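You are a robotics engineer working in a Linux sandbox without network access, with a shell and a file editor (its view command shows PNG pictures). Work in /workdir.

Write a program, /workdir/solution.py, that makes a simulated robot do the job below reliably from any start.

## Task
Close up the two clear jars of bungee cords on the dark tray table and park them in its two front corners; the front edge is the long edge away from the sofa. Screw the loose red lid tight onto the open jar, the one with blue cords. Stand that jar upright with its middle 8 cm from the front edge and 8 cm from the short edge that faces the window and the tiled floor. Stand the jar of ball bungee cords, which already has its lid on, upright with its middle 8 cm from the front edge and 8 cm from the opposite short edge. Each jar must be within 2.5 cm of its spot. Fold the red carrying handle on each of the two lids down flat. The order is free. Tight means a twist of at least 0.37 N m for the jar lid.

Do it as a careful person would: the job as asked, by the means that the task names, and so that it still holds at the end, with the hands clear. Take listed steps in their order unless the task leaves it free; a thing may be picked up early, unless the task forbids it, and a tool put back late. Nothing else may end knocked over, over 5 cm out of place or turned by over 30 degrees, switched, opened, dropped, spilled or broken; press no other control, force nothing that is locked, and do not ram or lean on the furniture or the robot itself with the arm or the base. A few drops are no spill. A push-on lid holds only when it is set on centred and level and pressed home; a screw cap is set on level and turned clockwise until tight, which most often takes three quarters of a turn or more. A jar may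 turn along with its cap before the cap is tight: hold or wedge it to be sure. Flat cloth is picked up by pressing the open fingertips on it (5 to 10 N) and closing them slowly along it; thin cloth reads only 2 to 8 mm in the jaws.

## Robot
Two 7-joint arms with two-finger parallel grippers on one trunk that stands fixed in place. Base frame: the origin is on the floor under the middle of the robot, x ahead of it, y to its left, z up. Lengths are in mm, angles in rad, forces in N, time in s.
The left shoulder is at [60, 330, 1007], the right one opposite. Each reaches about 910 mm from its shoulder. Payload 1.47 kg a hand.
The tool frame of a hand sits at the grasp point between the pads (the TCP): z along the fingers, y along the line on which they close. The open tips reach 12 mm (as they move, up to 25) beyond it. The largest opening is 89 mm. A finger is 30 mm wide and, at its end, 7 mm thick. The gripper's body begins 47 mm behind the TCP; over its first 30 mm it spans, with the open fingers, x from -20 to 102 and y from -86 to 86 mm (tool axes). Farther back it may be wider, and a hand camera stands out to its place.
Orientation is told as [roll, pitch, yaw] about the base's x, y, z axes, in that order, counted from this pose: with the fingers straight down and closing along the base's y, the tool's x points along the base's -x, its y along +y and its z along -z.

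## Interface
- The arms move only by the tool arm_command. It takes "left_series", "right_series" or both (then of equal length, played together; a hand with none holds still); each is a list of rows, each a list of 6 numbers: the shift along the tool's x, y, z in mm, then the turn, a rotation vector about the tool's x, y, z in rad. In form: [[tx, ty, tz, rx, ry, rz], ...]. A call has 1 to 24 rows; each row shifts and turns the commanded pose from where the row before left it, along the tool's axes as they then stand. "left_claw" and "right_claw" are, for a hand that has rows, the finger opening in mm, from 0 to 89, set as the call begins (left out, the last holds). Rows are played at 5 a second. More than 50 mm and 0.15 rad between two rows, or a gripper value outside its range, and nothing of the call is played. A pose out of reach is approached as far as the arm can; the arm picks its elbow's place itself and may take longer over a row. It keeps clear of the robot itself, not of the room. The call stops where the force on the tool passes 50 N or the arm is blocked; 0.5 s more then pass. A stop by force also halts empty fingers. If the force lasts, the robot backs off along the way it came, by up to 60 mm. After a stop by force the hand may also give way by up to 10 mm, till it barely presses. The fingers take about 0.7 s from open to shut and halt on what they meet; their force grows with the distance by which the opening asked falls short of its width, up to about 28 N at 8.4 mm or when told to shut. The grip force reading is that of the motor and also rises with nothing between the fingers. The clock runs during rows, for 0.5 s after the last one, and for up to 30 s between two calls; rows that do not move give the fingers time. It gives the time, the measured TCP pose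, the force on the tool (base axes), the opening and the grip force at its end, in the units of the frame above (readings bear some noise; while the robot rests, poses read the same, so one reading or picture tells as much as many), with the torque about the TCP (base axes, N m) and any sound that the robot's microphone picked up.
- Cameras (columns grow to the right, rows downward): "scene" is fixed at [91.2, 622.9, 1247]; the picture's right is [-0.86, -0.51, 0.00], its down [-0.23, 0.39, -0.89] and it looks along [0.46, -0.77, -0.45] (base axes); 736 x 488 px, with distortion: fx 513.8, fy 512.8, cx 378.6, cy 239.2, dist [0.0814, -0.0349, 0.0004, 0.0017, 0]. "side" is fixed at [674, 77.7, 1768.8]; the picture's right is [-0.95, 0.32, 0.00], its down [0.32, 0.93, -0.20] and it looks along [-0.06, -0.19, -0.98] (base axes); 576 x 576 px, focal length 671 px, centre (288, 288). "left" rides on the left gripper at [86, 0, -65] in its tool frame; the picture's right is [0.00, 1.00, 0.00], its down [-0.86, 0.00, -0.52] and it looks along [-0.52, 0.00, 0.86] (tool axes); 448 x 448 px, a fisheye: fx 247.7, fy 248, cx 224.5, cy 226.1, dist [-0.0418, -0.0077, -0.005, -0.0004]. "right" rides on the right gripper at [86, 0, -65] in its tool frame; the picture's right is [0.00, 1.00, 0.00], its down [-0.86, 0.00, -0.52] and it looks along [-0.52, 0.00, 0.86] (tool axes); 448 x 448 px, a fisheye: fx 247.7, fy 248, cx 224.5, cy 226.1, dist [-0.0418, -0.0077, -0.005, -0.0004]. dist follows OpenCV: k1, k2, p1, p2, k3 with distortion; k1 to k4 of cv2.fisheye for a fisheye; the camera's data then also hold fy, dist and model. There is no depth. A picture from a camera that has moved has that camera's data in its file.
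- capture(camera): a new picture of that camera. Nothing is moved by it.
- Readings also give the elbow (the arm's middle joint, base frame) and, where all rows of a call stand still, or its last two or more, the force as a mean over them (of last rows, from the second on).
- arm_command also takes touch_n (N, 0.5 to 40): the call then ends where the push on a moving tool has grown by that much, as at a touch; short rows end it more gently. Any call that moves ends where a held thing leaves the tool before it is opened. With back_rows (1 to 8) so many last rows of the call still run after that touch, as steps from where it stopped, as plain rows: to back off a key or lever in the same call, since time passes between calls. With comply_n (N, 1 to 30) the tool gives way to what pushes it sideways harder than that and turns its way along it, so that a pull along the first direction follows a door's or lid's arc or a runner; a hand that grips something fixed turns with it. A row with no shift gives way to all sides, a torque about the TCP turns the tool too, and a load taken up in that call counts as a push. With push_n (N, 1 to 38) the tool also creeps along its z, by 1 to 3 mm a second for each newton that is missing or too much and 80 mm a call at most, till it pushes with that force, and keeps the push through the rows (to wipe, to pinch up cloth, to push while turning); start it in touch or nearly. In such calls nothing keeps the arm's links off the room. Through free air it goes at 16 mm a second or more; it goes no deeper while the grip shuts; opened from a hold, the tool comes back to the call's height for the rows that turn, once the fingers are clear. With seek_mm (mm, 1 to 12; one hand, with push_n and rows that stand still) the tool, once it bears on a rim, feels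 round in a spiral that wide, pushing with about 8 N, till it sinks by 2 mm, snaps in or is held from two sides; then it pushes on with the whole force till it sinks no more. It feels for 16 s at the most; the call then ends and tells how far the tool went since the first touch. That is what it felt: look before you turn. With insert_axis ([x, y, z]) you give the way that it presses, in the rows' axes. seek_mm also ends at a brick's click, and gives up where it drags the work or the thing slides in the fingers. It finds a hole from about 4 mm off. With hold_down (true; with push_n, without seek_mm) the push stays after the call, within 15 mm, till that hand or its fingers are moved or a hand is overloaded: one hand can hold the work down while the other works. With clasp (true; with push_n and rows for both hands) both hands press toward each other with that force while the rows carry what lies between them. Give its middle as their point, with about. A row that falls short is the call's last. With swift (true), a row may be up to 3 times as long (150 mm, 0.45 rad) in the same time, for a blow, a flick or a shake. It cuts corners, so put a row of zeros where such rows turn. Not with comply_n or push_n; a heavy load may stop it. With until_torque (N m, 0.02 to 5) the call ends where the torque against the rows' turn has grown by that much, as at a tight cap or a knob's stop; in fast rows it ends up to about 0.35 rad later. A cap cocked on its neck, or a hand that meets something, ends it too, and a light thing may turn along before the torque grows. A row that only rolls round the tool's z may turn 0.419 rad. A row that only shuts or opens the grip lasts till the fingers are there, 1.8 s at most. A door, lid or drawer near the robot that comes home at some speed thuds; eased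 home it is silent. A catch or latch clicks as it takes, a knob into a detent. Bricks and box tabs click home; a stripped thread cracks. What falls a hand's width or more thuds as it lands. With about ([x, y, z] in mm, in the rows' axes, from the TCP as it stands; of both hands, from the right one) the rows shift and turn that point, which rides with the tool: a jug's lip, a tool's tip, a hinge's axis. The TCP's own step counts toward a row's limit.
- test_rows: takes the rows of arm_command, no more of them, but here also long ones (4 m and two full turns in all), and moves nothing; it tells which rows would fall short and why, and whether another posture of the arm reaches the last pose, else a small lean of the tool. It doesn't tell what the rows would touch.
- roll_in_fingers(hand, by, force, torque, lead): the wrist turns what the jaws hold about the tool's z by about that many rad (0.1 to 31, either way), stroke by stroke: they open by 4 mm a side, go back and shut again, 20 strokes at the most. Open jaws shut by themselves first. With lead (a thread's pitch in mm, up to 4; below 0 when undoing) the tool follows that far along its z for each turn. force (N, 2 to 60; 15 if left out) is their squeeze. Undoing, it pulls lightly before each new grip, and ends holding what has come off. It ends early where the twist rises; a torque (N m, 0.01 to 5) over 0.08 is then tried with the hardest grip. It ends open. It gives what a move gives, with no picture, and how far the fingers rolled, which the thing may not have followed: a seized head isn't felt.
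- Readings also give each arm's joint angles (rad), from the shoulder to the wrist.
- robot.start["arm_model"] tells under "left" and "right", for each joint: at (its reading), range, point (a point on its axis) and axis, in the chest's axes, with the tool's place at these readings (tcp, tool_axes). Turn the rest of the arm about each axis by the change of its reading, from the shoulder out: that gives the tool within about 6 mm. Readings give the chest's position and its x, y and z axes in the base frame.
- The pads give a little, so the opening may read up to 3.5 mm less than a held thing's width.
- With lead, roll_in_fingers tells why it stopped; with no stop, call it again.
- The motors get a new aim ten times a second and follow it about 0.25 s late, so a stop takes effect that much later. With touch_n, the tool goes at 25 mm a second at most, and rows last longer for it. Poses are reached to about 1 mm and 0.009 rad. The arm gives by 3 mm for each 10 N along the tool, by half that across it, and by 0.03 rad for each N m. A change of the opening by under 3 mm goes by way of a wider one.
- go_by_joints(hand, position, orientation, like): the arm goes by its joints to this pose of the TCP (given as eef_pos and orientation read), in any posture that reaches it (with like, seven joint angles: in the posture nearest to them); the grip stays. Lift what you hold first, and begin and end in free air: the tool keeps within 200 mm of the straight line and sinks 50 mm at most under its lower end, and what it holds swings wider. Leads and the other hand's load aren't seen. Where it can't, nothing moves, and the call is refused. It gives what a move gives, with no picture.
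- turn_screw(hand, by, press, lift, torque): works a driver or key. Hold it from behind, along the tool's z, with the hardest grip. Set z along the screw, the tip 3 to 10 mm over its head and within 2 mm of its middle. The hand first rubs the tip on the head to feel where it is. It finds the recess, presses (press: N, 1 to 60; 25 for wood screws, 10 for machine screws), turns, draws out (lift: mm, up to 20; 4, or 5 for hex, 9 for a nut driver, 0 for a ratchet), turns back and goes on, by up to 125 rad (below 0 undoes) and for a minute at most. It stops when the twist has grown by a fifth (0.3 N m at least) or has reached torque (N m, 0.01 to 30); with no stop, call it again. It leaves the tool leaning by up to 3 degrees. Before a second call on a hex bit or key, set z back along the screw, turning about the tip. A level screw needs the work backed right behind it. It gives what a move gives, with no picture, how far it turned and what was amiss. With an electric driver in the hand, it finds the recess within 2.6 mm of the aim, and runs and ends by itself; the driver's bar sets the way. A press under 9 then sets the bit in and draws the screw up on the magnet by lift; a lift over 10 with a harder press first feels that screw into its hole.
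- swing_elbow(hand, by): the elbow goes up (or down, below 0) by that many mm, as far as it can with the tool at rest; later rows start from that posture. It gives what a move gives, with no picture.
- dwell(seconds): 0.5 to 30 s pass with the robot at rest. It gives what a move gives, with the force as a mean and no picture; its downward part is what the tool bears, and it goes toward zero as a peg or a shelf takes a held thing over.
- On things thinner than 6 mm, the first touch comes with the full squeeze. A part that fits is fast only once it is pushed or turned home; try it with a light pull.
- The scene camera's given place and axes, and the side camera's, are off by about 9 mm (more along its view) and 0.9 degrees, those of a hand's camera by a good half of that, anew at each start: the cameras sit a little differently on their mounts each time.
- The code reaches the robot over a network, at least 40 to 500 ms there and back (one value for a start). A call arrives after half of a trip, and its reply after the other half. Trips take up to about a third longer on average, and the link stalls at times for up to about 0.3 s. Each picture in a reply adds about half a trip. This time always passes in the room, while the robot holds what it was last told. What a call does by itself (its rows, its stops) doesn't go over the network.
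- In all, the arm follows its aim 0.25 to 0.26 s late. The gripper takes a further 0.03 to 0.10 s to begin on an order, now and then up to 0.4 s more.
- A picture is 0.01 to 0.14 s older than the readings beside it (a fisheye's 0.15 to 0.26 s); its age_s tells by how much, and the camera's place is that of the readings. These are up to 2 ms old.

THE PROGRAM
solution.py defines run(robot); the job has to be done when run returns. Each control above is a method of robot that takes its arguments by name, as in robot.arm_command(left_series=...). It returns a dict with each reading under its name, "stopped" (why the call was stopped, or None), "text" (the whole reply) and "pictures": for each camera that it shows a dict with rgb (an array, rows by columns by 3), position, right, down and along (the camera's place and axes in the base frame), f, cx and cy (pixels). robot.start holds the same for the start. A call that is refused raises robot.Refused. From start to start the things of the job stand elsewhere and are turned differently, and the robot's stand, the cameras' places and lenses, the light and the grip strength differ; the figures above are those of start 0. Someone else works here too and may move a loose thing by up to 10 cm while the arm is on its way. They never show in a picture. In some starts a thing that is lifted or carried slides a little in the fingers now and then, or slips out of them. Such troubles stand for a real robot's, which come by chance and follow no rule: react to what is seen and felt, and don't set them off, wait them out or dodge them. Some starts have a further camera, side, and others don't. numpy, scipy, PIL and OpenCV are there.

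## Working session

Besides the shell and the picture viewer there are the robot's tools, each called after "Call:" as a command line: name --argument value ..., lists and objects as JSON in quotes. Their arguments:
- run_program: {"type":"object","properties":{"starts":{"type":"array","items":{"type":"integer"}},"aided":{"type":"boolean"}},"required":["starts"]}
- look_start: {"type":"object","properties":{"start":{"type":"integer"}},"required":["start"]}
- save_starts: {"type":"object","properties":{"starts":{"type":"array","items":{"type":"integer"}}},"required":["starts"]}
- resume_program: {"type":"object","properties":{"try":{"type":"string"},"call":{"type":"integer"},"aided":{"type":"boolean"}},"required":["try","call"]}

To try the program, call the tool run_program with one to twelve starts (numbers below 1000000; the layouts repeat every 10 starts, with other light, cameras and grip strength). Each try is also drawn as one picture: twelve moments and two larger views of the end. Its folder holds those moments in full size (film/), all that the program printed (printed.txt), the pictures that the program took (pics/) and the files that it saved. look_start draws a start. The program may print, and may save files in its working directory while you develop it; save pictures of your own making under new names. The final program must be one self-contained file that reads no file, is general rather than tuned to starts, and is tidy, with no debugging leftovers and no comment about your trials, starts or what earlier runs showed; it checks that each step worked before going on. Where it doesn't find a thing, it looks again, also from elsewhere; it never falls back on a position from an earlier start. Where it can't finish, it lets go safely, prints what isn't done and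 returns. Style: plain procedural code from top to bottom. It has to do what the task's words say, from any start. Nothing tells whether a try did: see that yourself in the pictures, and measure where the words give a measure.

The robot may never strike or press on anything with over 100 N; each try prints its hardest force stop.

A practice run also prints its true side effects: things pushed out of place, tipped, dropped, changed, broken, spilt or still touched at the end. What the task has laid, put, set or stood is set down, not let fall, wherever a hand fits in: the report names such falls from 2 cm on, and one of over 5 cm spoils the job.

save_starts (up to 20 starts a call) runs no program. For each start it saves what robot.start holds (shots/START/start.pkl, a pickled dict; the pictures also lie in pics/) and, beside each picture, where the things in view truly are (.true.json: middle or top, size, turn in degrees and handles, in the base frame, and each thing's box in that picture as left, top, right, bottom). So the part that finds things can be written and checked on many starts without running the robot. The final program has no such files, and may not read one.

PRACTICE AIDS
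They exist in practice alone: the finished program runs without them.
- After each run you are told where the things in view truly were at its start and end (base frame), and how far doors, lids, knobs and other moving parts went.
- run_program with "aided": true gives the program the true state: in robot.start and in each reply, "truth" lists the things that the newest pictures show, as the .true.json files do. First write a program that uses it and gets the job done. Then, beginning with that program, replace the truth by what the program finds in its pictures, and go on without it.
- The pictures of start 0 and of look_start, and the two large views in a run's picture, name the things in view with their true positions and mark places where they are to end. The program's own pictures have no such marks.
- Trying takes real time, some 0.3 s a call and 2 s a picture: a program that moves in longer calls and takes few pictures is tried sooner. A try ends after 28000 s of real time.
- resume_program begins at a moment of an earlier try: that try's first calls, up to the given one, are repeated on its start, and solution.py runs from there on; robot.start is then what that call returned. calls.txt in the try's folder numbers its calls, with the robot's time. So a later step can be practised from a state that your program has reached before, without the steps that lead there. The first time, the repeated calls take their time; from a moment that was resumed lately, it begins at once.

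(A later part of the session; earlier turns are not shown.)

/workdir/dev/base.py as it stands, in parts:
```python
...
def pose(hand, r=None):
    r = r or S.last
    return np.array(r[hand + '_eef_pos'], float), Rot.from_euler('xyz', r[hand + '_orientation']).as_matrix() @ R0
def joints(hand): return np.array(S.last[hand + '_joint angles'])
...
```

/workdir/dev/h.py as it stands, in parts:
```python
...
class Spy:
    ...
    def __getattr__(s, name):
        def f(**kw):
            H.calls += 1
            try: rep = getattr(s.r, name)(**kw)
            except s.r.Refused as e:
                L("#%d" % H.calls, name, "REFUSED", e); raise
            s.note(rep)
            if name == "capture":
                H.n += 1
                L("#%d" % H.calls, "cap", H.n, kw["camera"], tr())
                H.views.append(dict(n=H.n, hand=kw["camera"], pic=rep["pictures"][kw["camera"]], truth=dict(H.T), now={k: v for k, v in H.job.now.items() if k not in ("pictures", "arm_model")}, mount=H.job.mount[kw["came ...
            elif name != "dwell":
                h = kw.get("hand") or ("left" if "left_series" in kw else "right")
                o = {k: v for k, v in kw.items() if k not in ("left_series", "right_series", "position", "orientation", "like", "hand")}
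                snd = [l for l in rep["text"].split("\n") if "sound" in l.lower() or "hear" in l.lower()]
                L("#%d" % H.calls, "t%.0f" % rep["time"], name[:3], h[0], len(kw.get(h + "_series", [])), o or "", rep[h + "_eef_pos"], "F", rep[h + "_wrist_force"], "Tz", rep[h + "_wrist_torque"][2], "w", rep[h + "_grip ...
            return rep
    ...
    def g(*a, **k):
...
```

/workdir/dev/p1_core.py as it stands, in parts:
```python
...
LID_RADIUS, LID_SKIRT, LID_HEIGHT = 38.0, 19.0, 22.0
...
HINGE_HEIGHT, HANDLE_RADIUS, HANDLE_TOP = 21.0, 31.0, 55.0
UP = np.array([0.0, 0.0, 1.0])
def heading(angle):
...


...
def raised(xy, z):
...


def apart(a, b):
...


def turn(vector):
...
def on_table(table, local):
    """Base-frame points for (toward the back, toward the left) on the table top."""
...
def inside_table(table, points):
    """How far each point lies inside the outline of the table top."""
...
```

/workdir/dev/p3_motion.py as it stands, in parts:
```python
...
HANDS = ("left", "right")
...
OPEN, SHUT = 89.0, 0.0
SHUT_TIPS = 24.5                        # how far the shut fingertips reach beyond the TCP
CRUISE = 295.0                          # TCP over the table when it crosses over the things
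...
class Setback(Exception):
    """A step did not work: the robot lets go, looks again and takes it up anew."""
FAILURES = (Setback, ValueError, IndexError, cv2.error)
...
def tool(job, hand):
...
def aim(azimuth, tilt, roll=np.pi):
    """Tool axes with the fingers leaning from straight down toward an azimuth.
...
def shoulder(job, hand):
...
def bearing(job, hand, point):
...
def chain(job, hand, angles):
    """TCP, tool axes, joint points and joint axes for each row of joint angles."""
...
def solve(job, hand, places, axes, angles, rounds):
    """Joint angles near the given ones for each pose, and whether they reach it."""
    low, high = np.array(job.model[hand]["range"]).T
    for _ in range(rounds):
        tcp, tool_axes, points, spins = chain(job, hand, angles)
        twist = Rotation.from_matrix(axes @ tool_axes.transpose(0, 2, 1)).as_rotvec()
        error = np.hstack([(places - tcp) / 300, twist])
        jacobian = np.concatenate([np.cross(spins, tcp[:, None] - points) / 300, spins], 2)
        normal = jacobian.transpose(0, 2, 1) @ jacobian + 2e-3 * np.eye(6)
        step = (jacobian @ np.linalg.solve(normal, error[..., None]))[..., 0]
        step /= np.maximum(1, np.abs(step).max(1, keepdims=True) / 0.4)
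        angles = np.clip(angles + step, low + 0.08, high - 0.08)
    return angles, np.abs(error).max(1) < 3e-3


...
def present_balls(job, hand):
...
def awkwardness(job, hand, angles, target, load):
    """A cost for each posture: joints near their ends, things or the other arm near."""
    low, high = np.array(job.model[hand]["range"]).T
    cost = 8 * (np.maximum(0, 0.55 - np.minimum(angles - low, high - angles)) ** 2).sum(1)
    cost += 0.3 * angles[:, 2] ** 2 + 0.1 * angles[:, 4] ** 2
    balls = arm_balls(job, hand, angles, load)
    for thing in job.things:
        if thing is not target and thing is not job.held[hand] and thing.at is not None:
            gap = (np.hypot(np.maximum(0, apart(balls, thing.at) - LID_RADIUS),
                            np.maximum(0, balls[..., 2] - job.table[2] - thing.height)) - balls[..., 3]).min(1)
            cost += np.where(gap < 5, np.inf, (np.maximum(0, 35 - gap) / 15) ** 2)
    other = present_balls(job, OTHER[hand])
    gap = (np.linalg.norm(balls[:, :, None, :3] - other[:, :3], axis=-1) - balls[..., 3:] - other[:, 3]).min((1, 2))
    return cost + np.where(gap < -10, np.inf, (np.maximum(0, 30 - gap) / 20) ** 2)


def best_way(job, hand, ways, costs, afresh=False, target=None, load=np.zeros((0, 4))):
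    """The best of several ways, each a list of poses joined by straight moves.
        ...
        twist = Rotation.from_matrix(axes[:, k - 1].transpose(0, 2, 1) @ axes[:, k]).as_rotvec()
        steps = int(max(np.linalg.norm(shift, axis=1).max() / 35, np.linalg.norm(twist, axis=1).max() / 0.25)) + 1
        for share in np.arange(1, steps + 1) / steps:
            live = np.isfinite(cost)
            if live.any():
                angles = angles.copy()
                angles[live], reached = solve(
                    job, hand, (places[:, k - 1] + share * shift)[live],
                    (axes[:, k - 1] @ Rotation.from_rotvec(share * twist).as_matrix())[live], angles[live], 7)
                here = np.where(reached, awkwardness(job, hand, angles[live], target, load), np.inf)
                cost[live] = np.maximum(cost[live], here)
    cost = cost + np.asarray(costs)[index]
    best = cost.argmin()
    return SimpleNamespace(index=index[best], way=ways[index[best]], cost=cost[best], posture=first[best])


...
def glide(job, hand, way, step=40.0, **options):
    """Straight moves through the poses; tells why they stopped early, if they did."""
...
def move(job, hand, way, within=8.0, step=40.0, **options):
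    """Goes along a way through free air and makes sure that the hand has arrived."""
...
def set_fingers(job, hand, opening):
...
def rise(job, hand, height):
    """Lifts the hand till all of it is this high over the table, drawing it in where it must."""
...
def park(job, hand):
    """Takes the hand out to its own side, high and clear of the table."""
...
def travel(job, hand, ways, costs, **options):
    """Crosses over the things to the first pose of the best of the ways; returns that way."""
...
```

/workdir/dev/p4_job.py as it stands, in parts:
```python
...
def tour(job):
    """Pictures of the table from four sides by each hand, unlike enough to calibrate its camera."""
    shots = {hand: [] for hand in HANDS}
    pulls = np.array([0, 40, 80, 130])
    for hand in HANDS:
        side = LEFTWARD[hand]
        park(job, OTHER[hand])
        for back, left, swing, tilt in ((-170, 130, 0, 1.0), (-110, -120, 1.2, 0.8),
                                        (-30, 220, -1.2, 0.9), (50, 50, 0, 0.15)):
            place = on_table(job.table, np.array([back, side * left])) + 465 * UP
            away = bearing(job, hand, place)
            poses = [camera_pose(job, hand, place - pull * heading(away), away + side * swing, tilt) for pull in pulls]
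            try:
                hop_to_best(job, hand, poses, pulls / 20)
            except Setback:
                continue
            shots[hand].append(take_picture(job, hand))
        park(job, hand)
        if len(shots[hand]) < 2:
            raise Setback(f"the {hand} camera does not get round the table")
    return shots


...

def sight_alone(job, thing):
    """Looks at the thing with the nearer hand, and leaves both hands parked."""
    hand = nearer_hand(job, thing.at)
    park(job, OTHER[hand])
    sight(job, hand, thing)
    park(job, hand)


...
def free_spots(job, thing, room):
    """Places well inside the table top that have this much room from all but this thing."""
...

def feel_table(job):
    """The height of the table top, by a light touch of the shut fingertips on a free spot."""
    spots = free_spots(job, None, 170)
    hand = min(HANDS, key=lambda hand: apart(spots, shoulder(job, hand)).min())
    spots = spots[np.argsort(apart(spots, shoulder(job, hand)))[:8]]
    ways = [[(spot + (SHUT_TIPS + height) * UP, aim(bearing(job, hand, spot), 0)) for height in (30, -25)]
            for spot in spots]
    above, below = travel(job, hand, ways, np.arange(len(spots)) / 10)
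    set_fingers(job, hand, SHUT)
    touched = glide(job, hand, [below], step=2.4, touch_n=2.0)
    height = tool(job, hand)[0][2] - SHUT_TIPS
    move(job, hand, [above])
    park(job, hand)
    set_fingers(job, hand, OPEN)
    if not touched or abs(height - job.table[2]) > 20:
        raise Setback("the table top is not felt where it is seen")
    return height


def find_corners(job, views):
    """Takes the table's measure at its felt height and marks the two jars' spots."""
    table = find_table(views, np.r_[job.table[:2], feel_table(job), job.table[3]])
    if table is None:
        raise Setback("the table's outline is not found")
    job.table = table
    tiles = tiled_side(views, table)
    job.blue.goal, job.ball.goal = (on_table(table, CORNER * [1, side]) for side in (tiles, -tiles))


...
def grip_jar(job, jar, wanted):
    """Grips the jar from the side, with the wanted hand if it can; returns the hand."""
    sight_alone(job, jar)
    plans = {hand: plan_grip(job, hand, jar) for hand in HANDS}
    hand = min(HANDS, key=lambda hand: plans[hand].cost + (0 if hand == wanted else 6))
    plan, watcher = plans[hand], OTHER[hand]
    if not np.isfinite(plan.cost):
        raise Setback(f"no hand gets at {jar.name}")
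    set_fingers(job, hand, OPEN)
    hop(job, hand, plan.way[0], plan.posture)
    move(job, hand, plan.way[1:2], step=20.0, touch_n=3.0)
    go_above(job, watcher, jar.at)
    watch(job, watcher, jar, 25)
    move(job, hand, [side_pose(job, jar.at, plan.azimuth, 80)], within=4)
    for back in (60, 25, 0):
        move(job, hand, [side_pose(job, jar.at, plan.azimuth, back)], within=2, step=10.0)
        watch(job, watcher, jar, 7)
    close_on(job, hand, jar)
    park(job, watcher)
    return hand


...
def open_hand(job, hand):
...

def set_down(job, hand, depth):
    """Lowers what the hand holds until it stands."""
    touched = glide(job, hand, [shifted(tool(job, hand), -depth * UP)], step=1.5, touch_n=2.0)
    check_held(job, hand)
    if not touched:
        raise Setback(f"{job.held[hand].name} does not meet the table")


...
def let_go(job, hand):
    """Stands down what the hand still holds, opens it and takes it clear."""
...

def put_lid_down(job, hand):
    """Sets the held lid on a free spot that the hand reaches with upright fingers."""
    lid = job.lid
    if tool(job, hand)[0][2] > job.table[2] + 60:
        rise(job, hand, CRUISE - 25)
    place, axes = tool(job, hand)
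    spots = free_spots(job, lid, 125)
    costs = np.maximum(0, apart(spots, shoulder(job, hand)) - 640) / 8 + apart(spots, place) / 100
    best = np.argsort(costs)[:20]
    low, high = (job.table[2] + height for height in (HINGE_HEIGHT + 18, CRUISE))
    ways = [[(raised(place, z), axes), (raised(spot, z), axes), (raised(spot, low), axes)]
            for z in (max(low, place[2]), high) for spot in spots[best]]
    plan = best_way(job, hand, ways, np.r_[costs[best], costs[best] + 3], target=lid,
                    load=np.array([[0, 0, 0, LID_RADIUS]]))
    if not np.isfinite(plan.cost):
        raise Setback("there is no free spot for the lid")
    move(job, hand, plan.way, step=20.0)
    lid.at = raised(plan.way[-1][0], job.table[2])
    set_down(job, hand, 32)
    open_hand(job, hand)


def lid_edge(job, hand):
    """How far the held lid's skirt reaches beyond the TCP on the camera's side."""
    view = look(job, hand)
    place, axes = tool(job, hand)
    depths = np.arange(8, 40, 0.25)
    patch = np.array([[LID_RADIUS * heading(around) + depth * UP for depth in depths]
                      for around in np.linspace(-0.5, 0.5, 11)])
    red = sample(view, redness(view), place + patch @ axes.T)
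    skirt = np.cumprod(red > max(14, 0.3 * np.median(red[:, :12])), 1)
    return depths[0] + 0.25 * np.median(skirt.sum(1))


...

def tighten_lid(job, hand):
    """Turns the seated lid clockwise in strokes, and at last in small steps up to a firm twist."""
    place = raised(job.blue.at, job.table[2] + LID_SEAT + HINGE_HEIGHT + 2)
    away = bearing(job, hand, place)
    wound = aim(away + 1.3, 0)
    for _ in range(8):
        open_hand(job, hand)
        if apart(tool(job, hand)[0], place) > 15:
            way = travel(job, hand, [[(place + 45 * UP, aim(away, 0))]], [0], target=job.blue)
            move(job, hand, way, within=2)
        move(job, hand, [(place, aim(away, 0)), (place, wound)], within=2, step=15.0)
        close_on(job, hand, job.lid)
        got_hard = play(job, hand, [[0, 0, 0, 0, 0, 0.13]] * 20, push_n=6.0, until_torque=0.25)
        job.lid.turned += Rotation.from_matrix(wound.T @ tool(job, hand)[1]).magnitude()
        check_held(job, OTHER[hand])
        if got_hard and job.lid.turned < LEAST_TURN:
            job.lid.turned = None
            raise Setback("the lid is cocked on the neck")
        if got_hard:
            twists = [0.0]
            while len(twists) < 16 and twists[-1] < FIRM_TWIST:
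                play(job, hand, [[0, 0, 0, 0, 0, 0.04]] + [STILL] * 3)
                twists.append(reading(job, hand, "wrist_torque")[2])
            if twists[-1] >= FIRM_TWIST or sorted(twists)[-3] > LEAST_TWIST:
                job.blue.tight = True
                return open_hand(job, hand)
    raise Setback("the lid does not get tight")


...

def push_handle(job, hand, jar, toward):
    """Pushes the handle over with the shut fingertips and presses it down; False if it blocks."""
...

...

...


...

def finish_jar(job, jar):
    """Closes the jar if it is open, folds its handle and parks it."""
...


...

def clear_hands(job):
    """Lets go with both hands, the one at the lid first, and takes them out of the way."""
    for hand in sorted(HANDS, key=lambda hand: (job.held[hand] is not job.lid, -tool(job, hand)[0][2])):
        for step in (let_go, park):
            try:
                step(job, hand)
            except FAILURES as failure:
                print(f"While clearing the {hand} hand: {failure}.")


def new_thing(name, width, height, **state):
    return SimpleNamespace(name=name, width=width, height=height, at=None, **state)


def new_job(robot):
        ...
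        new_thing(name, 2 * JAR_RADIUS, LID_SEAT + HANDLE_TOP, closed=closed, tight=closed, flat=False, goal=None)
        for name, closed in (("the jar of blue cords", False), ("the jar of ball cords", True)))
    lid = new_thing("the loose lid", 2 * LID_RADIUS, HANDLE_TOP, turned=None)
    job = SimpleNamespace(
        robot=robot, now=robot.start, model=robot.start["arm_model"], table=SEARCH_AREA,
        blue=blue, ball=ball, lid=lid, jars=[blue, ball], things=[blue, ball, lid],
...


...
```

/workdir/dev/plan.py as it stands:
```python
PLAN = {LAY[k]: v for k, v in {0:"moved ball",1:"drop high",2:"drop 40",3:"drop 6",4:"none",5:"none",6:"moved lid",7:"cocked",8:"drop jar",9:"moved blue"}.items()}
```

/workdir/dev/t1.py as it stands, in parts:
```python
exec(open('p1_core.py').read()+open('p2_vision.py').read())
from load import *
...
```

```bash
cd /workdir/dev; python3 - <<'E'
p=open('p4_job.py').read()
def rep(a,b):
    global p
    assert p.count(a)==1,a
    p=p.replace(a,b)
i=p.index('def feel_table('); j=p.index('def find_corners')
p=p[:i]+'''def feel_table(job):
    """The height of the table top by a light touch of the shut fingertips; as seen if there is no room."""
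    for hand in HANDS:
        spots = free_spots(job, None, 100)
        spots = spots[np.argsort(apart(spots, shoulder(job, hand)))[:12]]
        options = [(spot, swing) for spot in spots for swing in (0, -1, 1)]
        ways = [[(spot + (SHUT_TIPS + height) * UP, aim(bearing(job, hand, spot) + swing, 0)) for height in (30, -25)]
                for spot, swing in options]
        try:
            above, below = travel(job, hand, ways, [abs(swing) / 4 for _, swing in options])
        except Setback:
            park(job, hand)
            continue
        set_fingers(job, hand, SHUT)
        touched = glide(job, hand, [below], step=2.4, touch_n=2.0)
        height = tool(job, hand)[0][2] - SHUT_TIPS
        move(job, hand, [above])
        park(job, hand)
        set_fingers(job, hand, OPEN)
        if not touched or abs(height - job.table[2]) > 20:
            raise Setback("the table top is not felt where it is seen")
        return height
    return job.table[2]


'''+p[j:]
i=p.index('def put_lid_down('); j=p.index('def lid_edge')
p=p[:i]+'''def put_lid_down(job, hand):
    """Sets the held lid on a free spot that the hand reaches with upright fingers."""
    if tool(job, hand)[0][2] > job.table[2] + 60:
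        rise(job, hand, CRUISE)
    place, axes = tool(job, hand)
    spots = free_spots(job, job.lid, 110)
    costs = np.maximum(0, apart(spots, shoulder(job, hand)) - 640) / 8 + apart(spots, place) / 100
    low = job.table[2] + HINGE_HEIGHT + 18
    options = [(spots[n], max(place[2], z), turn(swing * UP) @ axes, costs[n] + abs(swing) + detour)
               for n in np.argsort(costs)[:30] for swing in (0, -1, 1)
               for z, detour in ((low, 0), (job.table[2] + CRUISE + 20, 3))]
    ways = [[(raised(place, z), axes), (raised(spot, z), turned), (raised(spot, low), turned)]
            for spot, z, turned, _ in options]
    plan = best_way(job, hand, ways, [option[-1] for option in options], target=job.lid,
                    load=np.array([[0, 0, -10, LID_RADIUS]]))
    if not np.isfinite(plan.cost):
        raise Setback("there is no free spot for the lid")
    move(job, hand, plan.way, step=20.0)
    job.lid.at = raised(plan.way[-1][0], job.table[2])
    set_down(job, hand, 32)
    open_hand(job, hand)


'''+p[j:]
i=p.index('def clear_hands('); j=p.index('def new_thing')
p=p[:i]+'''def clear_hands(job):
    """Lets go with both hands, the upper one first, and takes them out of the way; each gets two tries."""
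    for hand in 2 * sorted(HANDS, key=lambda hand: (job.held[hand] is not job.lid, -tool(job, hand)[0][2])):
        try:
            let_go(job, hand)
            park(job, hand)
        except FAILURES as failure:
            print(f"While clearing the {hand} hand: {failure}.")


'''+p[j:]
open('p4_job.py','w').write(p)
p=open('p3_motion.py').read()
rep("np.abs(error).max(1) < 3e-3","np.abs(error).max(1) < 5e-3")
rep("angles[live], 7)","angles[live], 9)")
rep("cost += 0.3 * angles[:, 2] ** 2 + 0.1 * angles[:, 4] ** 2","cost += 0.3 * angles[:, 2] ** 2 + 10 * np.maximum(0, 0.65 - angles[:, 3]) ** 2 + 0.1 * angles[:, 4] ** 2")
rep("joints near their ends, things or the other arm near.","joints near their ends, a stretched elbow, things or the other arm near.")
open('p3_motion.py','w').write(p)
E
cat > emu.py <<'E'
"""Kinematic stand-in: python3 emu.py first last mode  (mode: plain | moved)"""
import os; os.environ['OMP_NUM_THREADS']=os.environ['OPENBLAS_NUM_THREADS']='1'
import pickle,sys,io,contextlib,time,numpy as np
SRC=''.join(open('/workdir/dev/'+f).read() for f in ('p1_core.py','p2_vision.py','p3_motion.py','p4_job.py'))
LAY={0:(768,-20,657,-50),1:(655,80,707,50),2:(657,176,657,50),3:(707,36,707,-50),4:(657,-44,657,0),5:(796,-20,707,-50),6:(841,80,707,50),7:(724,30,657,0),8:(719,-20,657,-50),9:(657,-69,657,-50)}
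def scenario(seed,mode,verbose=False):
    G={}; exec(SRC,G); g=type('g',(),{k:(staticmethod(v) if callable(v) and not isinstance(v,type) else v) for k,v in G.items() if not k.startswith('__')})
    rng=np.random.default_rng(seed); lay=LAY[seed%10]
    S=pickle.load(open('/workdir/shots/%d/start.pkl'%(seed%20),'rb'))
    table=np.array([lay[2],lay[3],660,0.]); b=np.array([lay[0],lay[1],660.])
    P={'blue':b,'ball':b+[30,-180,0],'lid':b+[-37,120,0]}; note=''
    if mode=='free':
        while True:
            P={k:g.on_table(table,rng.uniform([-160,-250],[160,250])) for k in P}
            v=list(P.values())
            if min(g.inside_table(table,x) for x in v)>45 and min(g.apart(v[i],v[i-1]) for i in range(3))>110 and max(np.linalg.norm(x[:2]) for x in v)<880: break
        note=str({k:v[:2].round().tolist() for k,v in P.items()})
    if mode=='moved':
        while True:
            k=rng.choice(list(P)); d=rng.uniform(40,100)*g.heading(rng.uniform(0,6.3)); q=P[k]+d
            if g.inside_table(table,q)>42 and all(g.apart(q,P[o])>85 for o in P if o!=k): P[k]=q; note='%s%s'%(k,d[:2].round()); break
    st=dict(on=False,turned=0,flat={'blue':False,'ball':False},grip={'left':None,'right':None},gap=(1e9,''),calls=0)
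    now={k:v for k,v in S.items()}
    fake=g.SimpleNamespace(now=now,model=S['arm_model'])
    def stack(): 
        f=sys._getframe(); o=[]
        while f: o.append(f.f_code.co_name); f=f.f_back
        return [n for n in o[::-1] if n in G and n not in('run','order','play','glide','finish_jar')]
    def setq(h,q):
        tcp,ax,_,_=g.chain(fake,h,q[None]); now[h+'_joint angles']=q.tolist(); now[h+'_eef_pos']=tcp[0].tolist()
        with g.warnings.catch_warnings():
            g.warnings.simplefilter('ignore'); now[h+'_orientation']=g.Rotation.from_matrix(ax[0]@g.FINGERS_DOWN).as_euler('xyz').tolist()
        if st['grip'][h]:
            k,rel=st['grip'][h]; P[k]=tcp[0]+ax[0]@rel
            if k=='blue' and st['on']: P['lid']=P['blue']+197*g.UP
    for h in g.HANDS: setq(h,np.array(now[h+'_joint angles']))
    def check(h):
        B=g.present_balls(fake,h); tcp=np.array(now[h+'_eef_pos'])
        for k,p in P.items():
            if (k=='lid' and st['on']) or g.apart(tcp,p)<45 or (st['grip'][h] and st['grip'][h][0]==k): continue
            H=55 if k=='lid' else 215 if k=='blue' and not st['on'] else 222 if st['flat'][k] else 252
            gap=(np.hypot(np.maximum(0,g.apart(B,p)-38),np.maximum(0,B[:,2]-p[2]-H))-B[:,3]).min()
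            if g.apart(tcp,p)<110 and g.tool(fake,h)[1][2,2]>-.5 and tcp[2]<830 and abs((p-tcp)@g.tool(fake,h)[1][:,1])<12: continue
            if gap<st['gap'][0]: st['gap']=(gap,k+' '+'/'.join(stack()[-3:]))
    class R:
        start=S
        class Refused(Exception): pass
        def rep(s,stopped=None): st['calls']+=1; now['stopped']=stopped; return dict(now)
        def dwell(s,seconds): return s.rep()
        def go_by_joints(s,hand,position,orientation,like):
            ax=g.Rotation.from_euler('xyz',orientation).as_matrix()@g.FINGERS_DOWN
            q,ok=g.solve(fake,hand,np.array([position]),ax[None],np.array([like]),20); setq(hand,q[0]); return s.rep()
        def arm_command(s,**k):
            h='left' if 'left_series' in k else 'right'; rows=k[h+'_series']; stk=stack(); p,ax=g.tool(fake,h)
            if h+'_claw' in k:
                c=k[h+'_claw']; now[h+'_grip_width']=c
                if c>0:
                    if st['grip'][h] and st['grip'][h][0]=='lid' and P['lid'][2]>800: st['on']=True
                    st['grip'][h]=None; now[h+'_wrist_force']=[0,0,0]
                elif 'close_on' in stk:
                    side=ax[2,2]>-.5; n=min(('blue','ball'),key=lambda n:g.apart(P[n],p)) if side else 'lid'
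                    now[h+'_grip_width']=68 if side else 75; now[h+'_wrist_force']=[0,0,-3.3]
                    if 'tighten_lid' not in stk: st['grip'][h]=(n,(P[n]-p)@ax)
            stop=None
            if 'seek_mm' in k: rows=[[0,0,20,0,0,0]]
            if 'until_torque' in k:
                st['turned']+=1
                if st['turned']>=3: rows=rows[:8]; stop='torque'; now[h+'_wrist_torque']=[0,0,.6]
            if 'push_n' in k and 'push_handle' in stk: st['flat'][min(('blue','ball'),key=lambda n:g.apart(P[n],p))]=True
            q=np.array(now[h+'_joint angles'])
            for r in rows:
                if not any(r): continue
                p=p+ax@r[:3]; ax=ax@g.turn(r[3:])
                q,ok=g.solve(fake,h,p[None],ax[None],q[None],8); q=q[0]; setq(h,q); check(h)
                if 'touch_n' in k and (('feel_table' in stk and p[2]<684.5) or (('set_down' in stk or 'let_go' in stk) and st['grip'][h] and P[st['grip'][h][0]][2]<660.5)): stop='touch'; break
                if not ok[0] and np.linalg.norm(g.tool(fake,h)[0]-p)>10: break
            if verbose: print('/'.join(stk[-4:]),h,np.round(now[h+'_eef_pos']),np.round(q,1),file=sys.stderr)
            return s.rep(stop)
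    name=lambda job,t:'blue' if t is job.blue else 'ball' if t is job.ball else 'lid'
    def set_up(job): job.table=table+[0,-3,-1.5,0]; G['tour'](job)
    def find_things(job,views):
        job.blue.at,job.ball.at=(g.raised(P[k],job.table[2]) for k in('blue','ball')); job.lid.at=None if st['on'] else g.raised(P['lid'],job.table[2])
        job.blue.closed=st['on']
        if not st['on']: G['sight_alone'](job,job.blue)
    def look(job,hand): p,ax=g.tool(job,hand); return p+ax@job.camera[hand]
    def measure(job,cam,t):
        p=P[name(job,t)]
        if t is job.blue and not t.closed and g.apart(cam,p)>65: return None
        return g.raised(p[:2]+rng.normal(0,.5,2),job.table[2])
    G.update(take_picture=lambda j,h:None,develop_all=lambda j,s:None,set_up=set_up,find_things=find_things,look=look,measure=measure,
        find_table=lambda v,t:t,tiled_side=lambda v,t:1,lid_edge=lambda j,h:21,
        find_handle=lambda v,hinge:(rng.uniform(0,6.28),0 if st['flat'][min(('blue','ball'),key=lambda n:g.apart(P[n],hinge))] else 1.57))
    out=io.StringIO(); t=time.process_time()
    with contextlib.redirect_stdout(out): G['run'](R())
    lines=out.getvalue().strip().split('\n'); ok=lines[-1]=='Done.'
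    msgs=list(dict.fromkeys(l.replace('Setback: ','').replace('the jar of ','') for l in lines[:-1]))
    return '%d %s %s calls %d cpu %.0f gap %.0f %s %s'%(seed,'ok' if ok else 'FAIL',note,st['calls'],time.process_time()-t,st['gap'][0],st['gap'][1] if st['gap'][0]<5 else '',' | '.join(msgs)[:260])
def job1(a): return scenario(*a)
if __name__=='__main__':
    if sys.argv[1]=='v': print(scenario(int(sys.argv[2]),sys.argv[3],True)); sys.exit()
    import multiprocessing as mp
    seeds=[int(x) for x in sys.argv[1].split(',')] if ',' in sys.argv[1] else range(*map(int,sys.argv[1].split(':')))
    with mp.Pool(2) as p:
        for r in p.imap(job1,[(s,sys.argv[2]) for s in seeds]): print(r,flush=True)
E
time python3 emu.py 0:10 plain
```

```text
0 ok  calls 174 cpu 24 gap 29  
1 ok  calls 162 cpu 19 gap 32  
2 ok  calls 162 cpu 21 gap 27  
3 ok  calls 161 cpu 19 gap 31  
4 ok  calls 161 cpu 20 gap 27  
5 ok  calls 173 cpu 22 gap 29  
6 ok  calls 173 cpu 25 gap 23  
7 ok  calls 163 cpu 19 gap 21  
8 ok  calls 163 cpu 19 gap 28  
9 ok  calls 163 cpu 19 gap 30  
real	1m46.256s
user	3m28.070s
sys	0m1.203s
```

```bash
cd /workdir/dev; ls -la; wc -l p1_core.py p2_vision.py p3_motion.py p4_job.py h.py inj.py plan.py; cat mk.sh
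```

```text
total 300
drwxr-xr-x 2 agent agent  4096 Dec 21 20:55 .
drwxr-xr-x 8 agent agent  4096 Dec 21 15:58 ..
-rw-r--r-- 1 agent agent  5279 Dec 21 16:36 base.py
-rw-r--r-- 1 agent agent  2115 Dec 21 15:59 e1.py
-rw-r--r-- 1 agent agent  1948 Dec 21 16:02 e2.py
-rw-r--r-- 1 agent agent  1801 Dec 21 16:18 e3.py
-rw-r--r-- 1 agent agent  1644 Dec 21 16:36 e4.py
-rw-r--r-- 1 agent agent  7385 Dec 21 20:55 emu.py
-rw-r--r-- 1 agent agent  1773 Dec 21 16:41 fix.pkl
-rw-r--r-- 1 agent agent  3474 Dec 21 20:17 h.py
-rw-r--r-- 1 agent agent  1688 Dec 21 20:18 inj.py
-rwxr-xr-x 1 agent agent   251 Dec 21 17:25 lg.sh
-rw-r--r-- 1 agent agent   275 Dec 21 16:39 load.py
-rwxr-xr-x 1 agent agent    53 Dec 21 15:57 mk.sh
-rw-r--r-- 1 agent agent   521 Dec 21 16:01 mont.py
-rw-r--r-- 1 agent agent  2721 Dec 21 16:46 mounts.pkl
-rw-r--r-- 1 agent agent  2161 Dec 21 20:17 p1_core.py
-rw-r--r-- 1 agent agent 14621 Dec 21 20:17 p2_vision.py
-rw-r--r-- 1 agent agent 12747 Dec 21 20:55 p3_motion.py
-rw-r--r-- 1 agent agent 29350 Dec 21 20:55 p4_job.py
-rw-r--r-- 1 agent agent 24035 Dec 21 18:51 p4_old018.py
-rw-r--r-- 1 agent agent   164 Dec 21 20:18 plan.py
-rw-r--r-- 1 agent agent  1733 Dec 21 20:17 sm.py
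-rw-r--r-- 1 agent agent  1442 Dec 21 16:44 t1.py
-rw-r--r-- 1 agent agent 56454 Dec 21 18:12 v017.py
-rw-r--r-- 1 agent agent 56639 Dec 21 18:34 v018.py
-rw-r--r-- 1 agent agent  3476 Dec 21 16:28 vis0.py
-rw-r--r-- 1 agent agent  1631 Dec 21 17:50 x1.py
   66 p1_core.py
  302 p2_vision.py
  276 p3_motion.py
  705 p4_job.py
   63 h.py
   35 inj.py
    1 plan.py
 1448 total
#!/bin/sh
cd /workdir/dev; cat "$@" > ../solution.py
```

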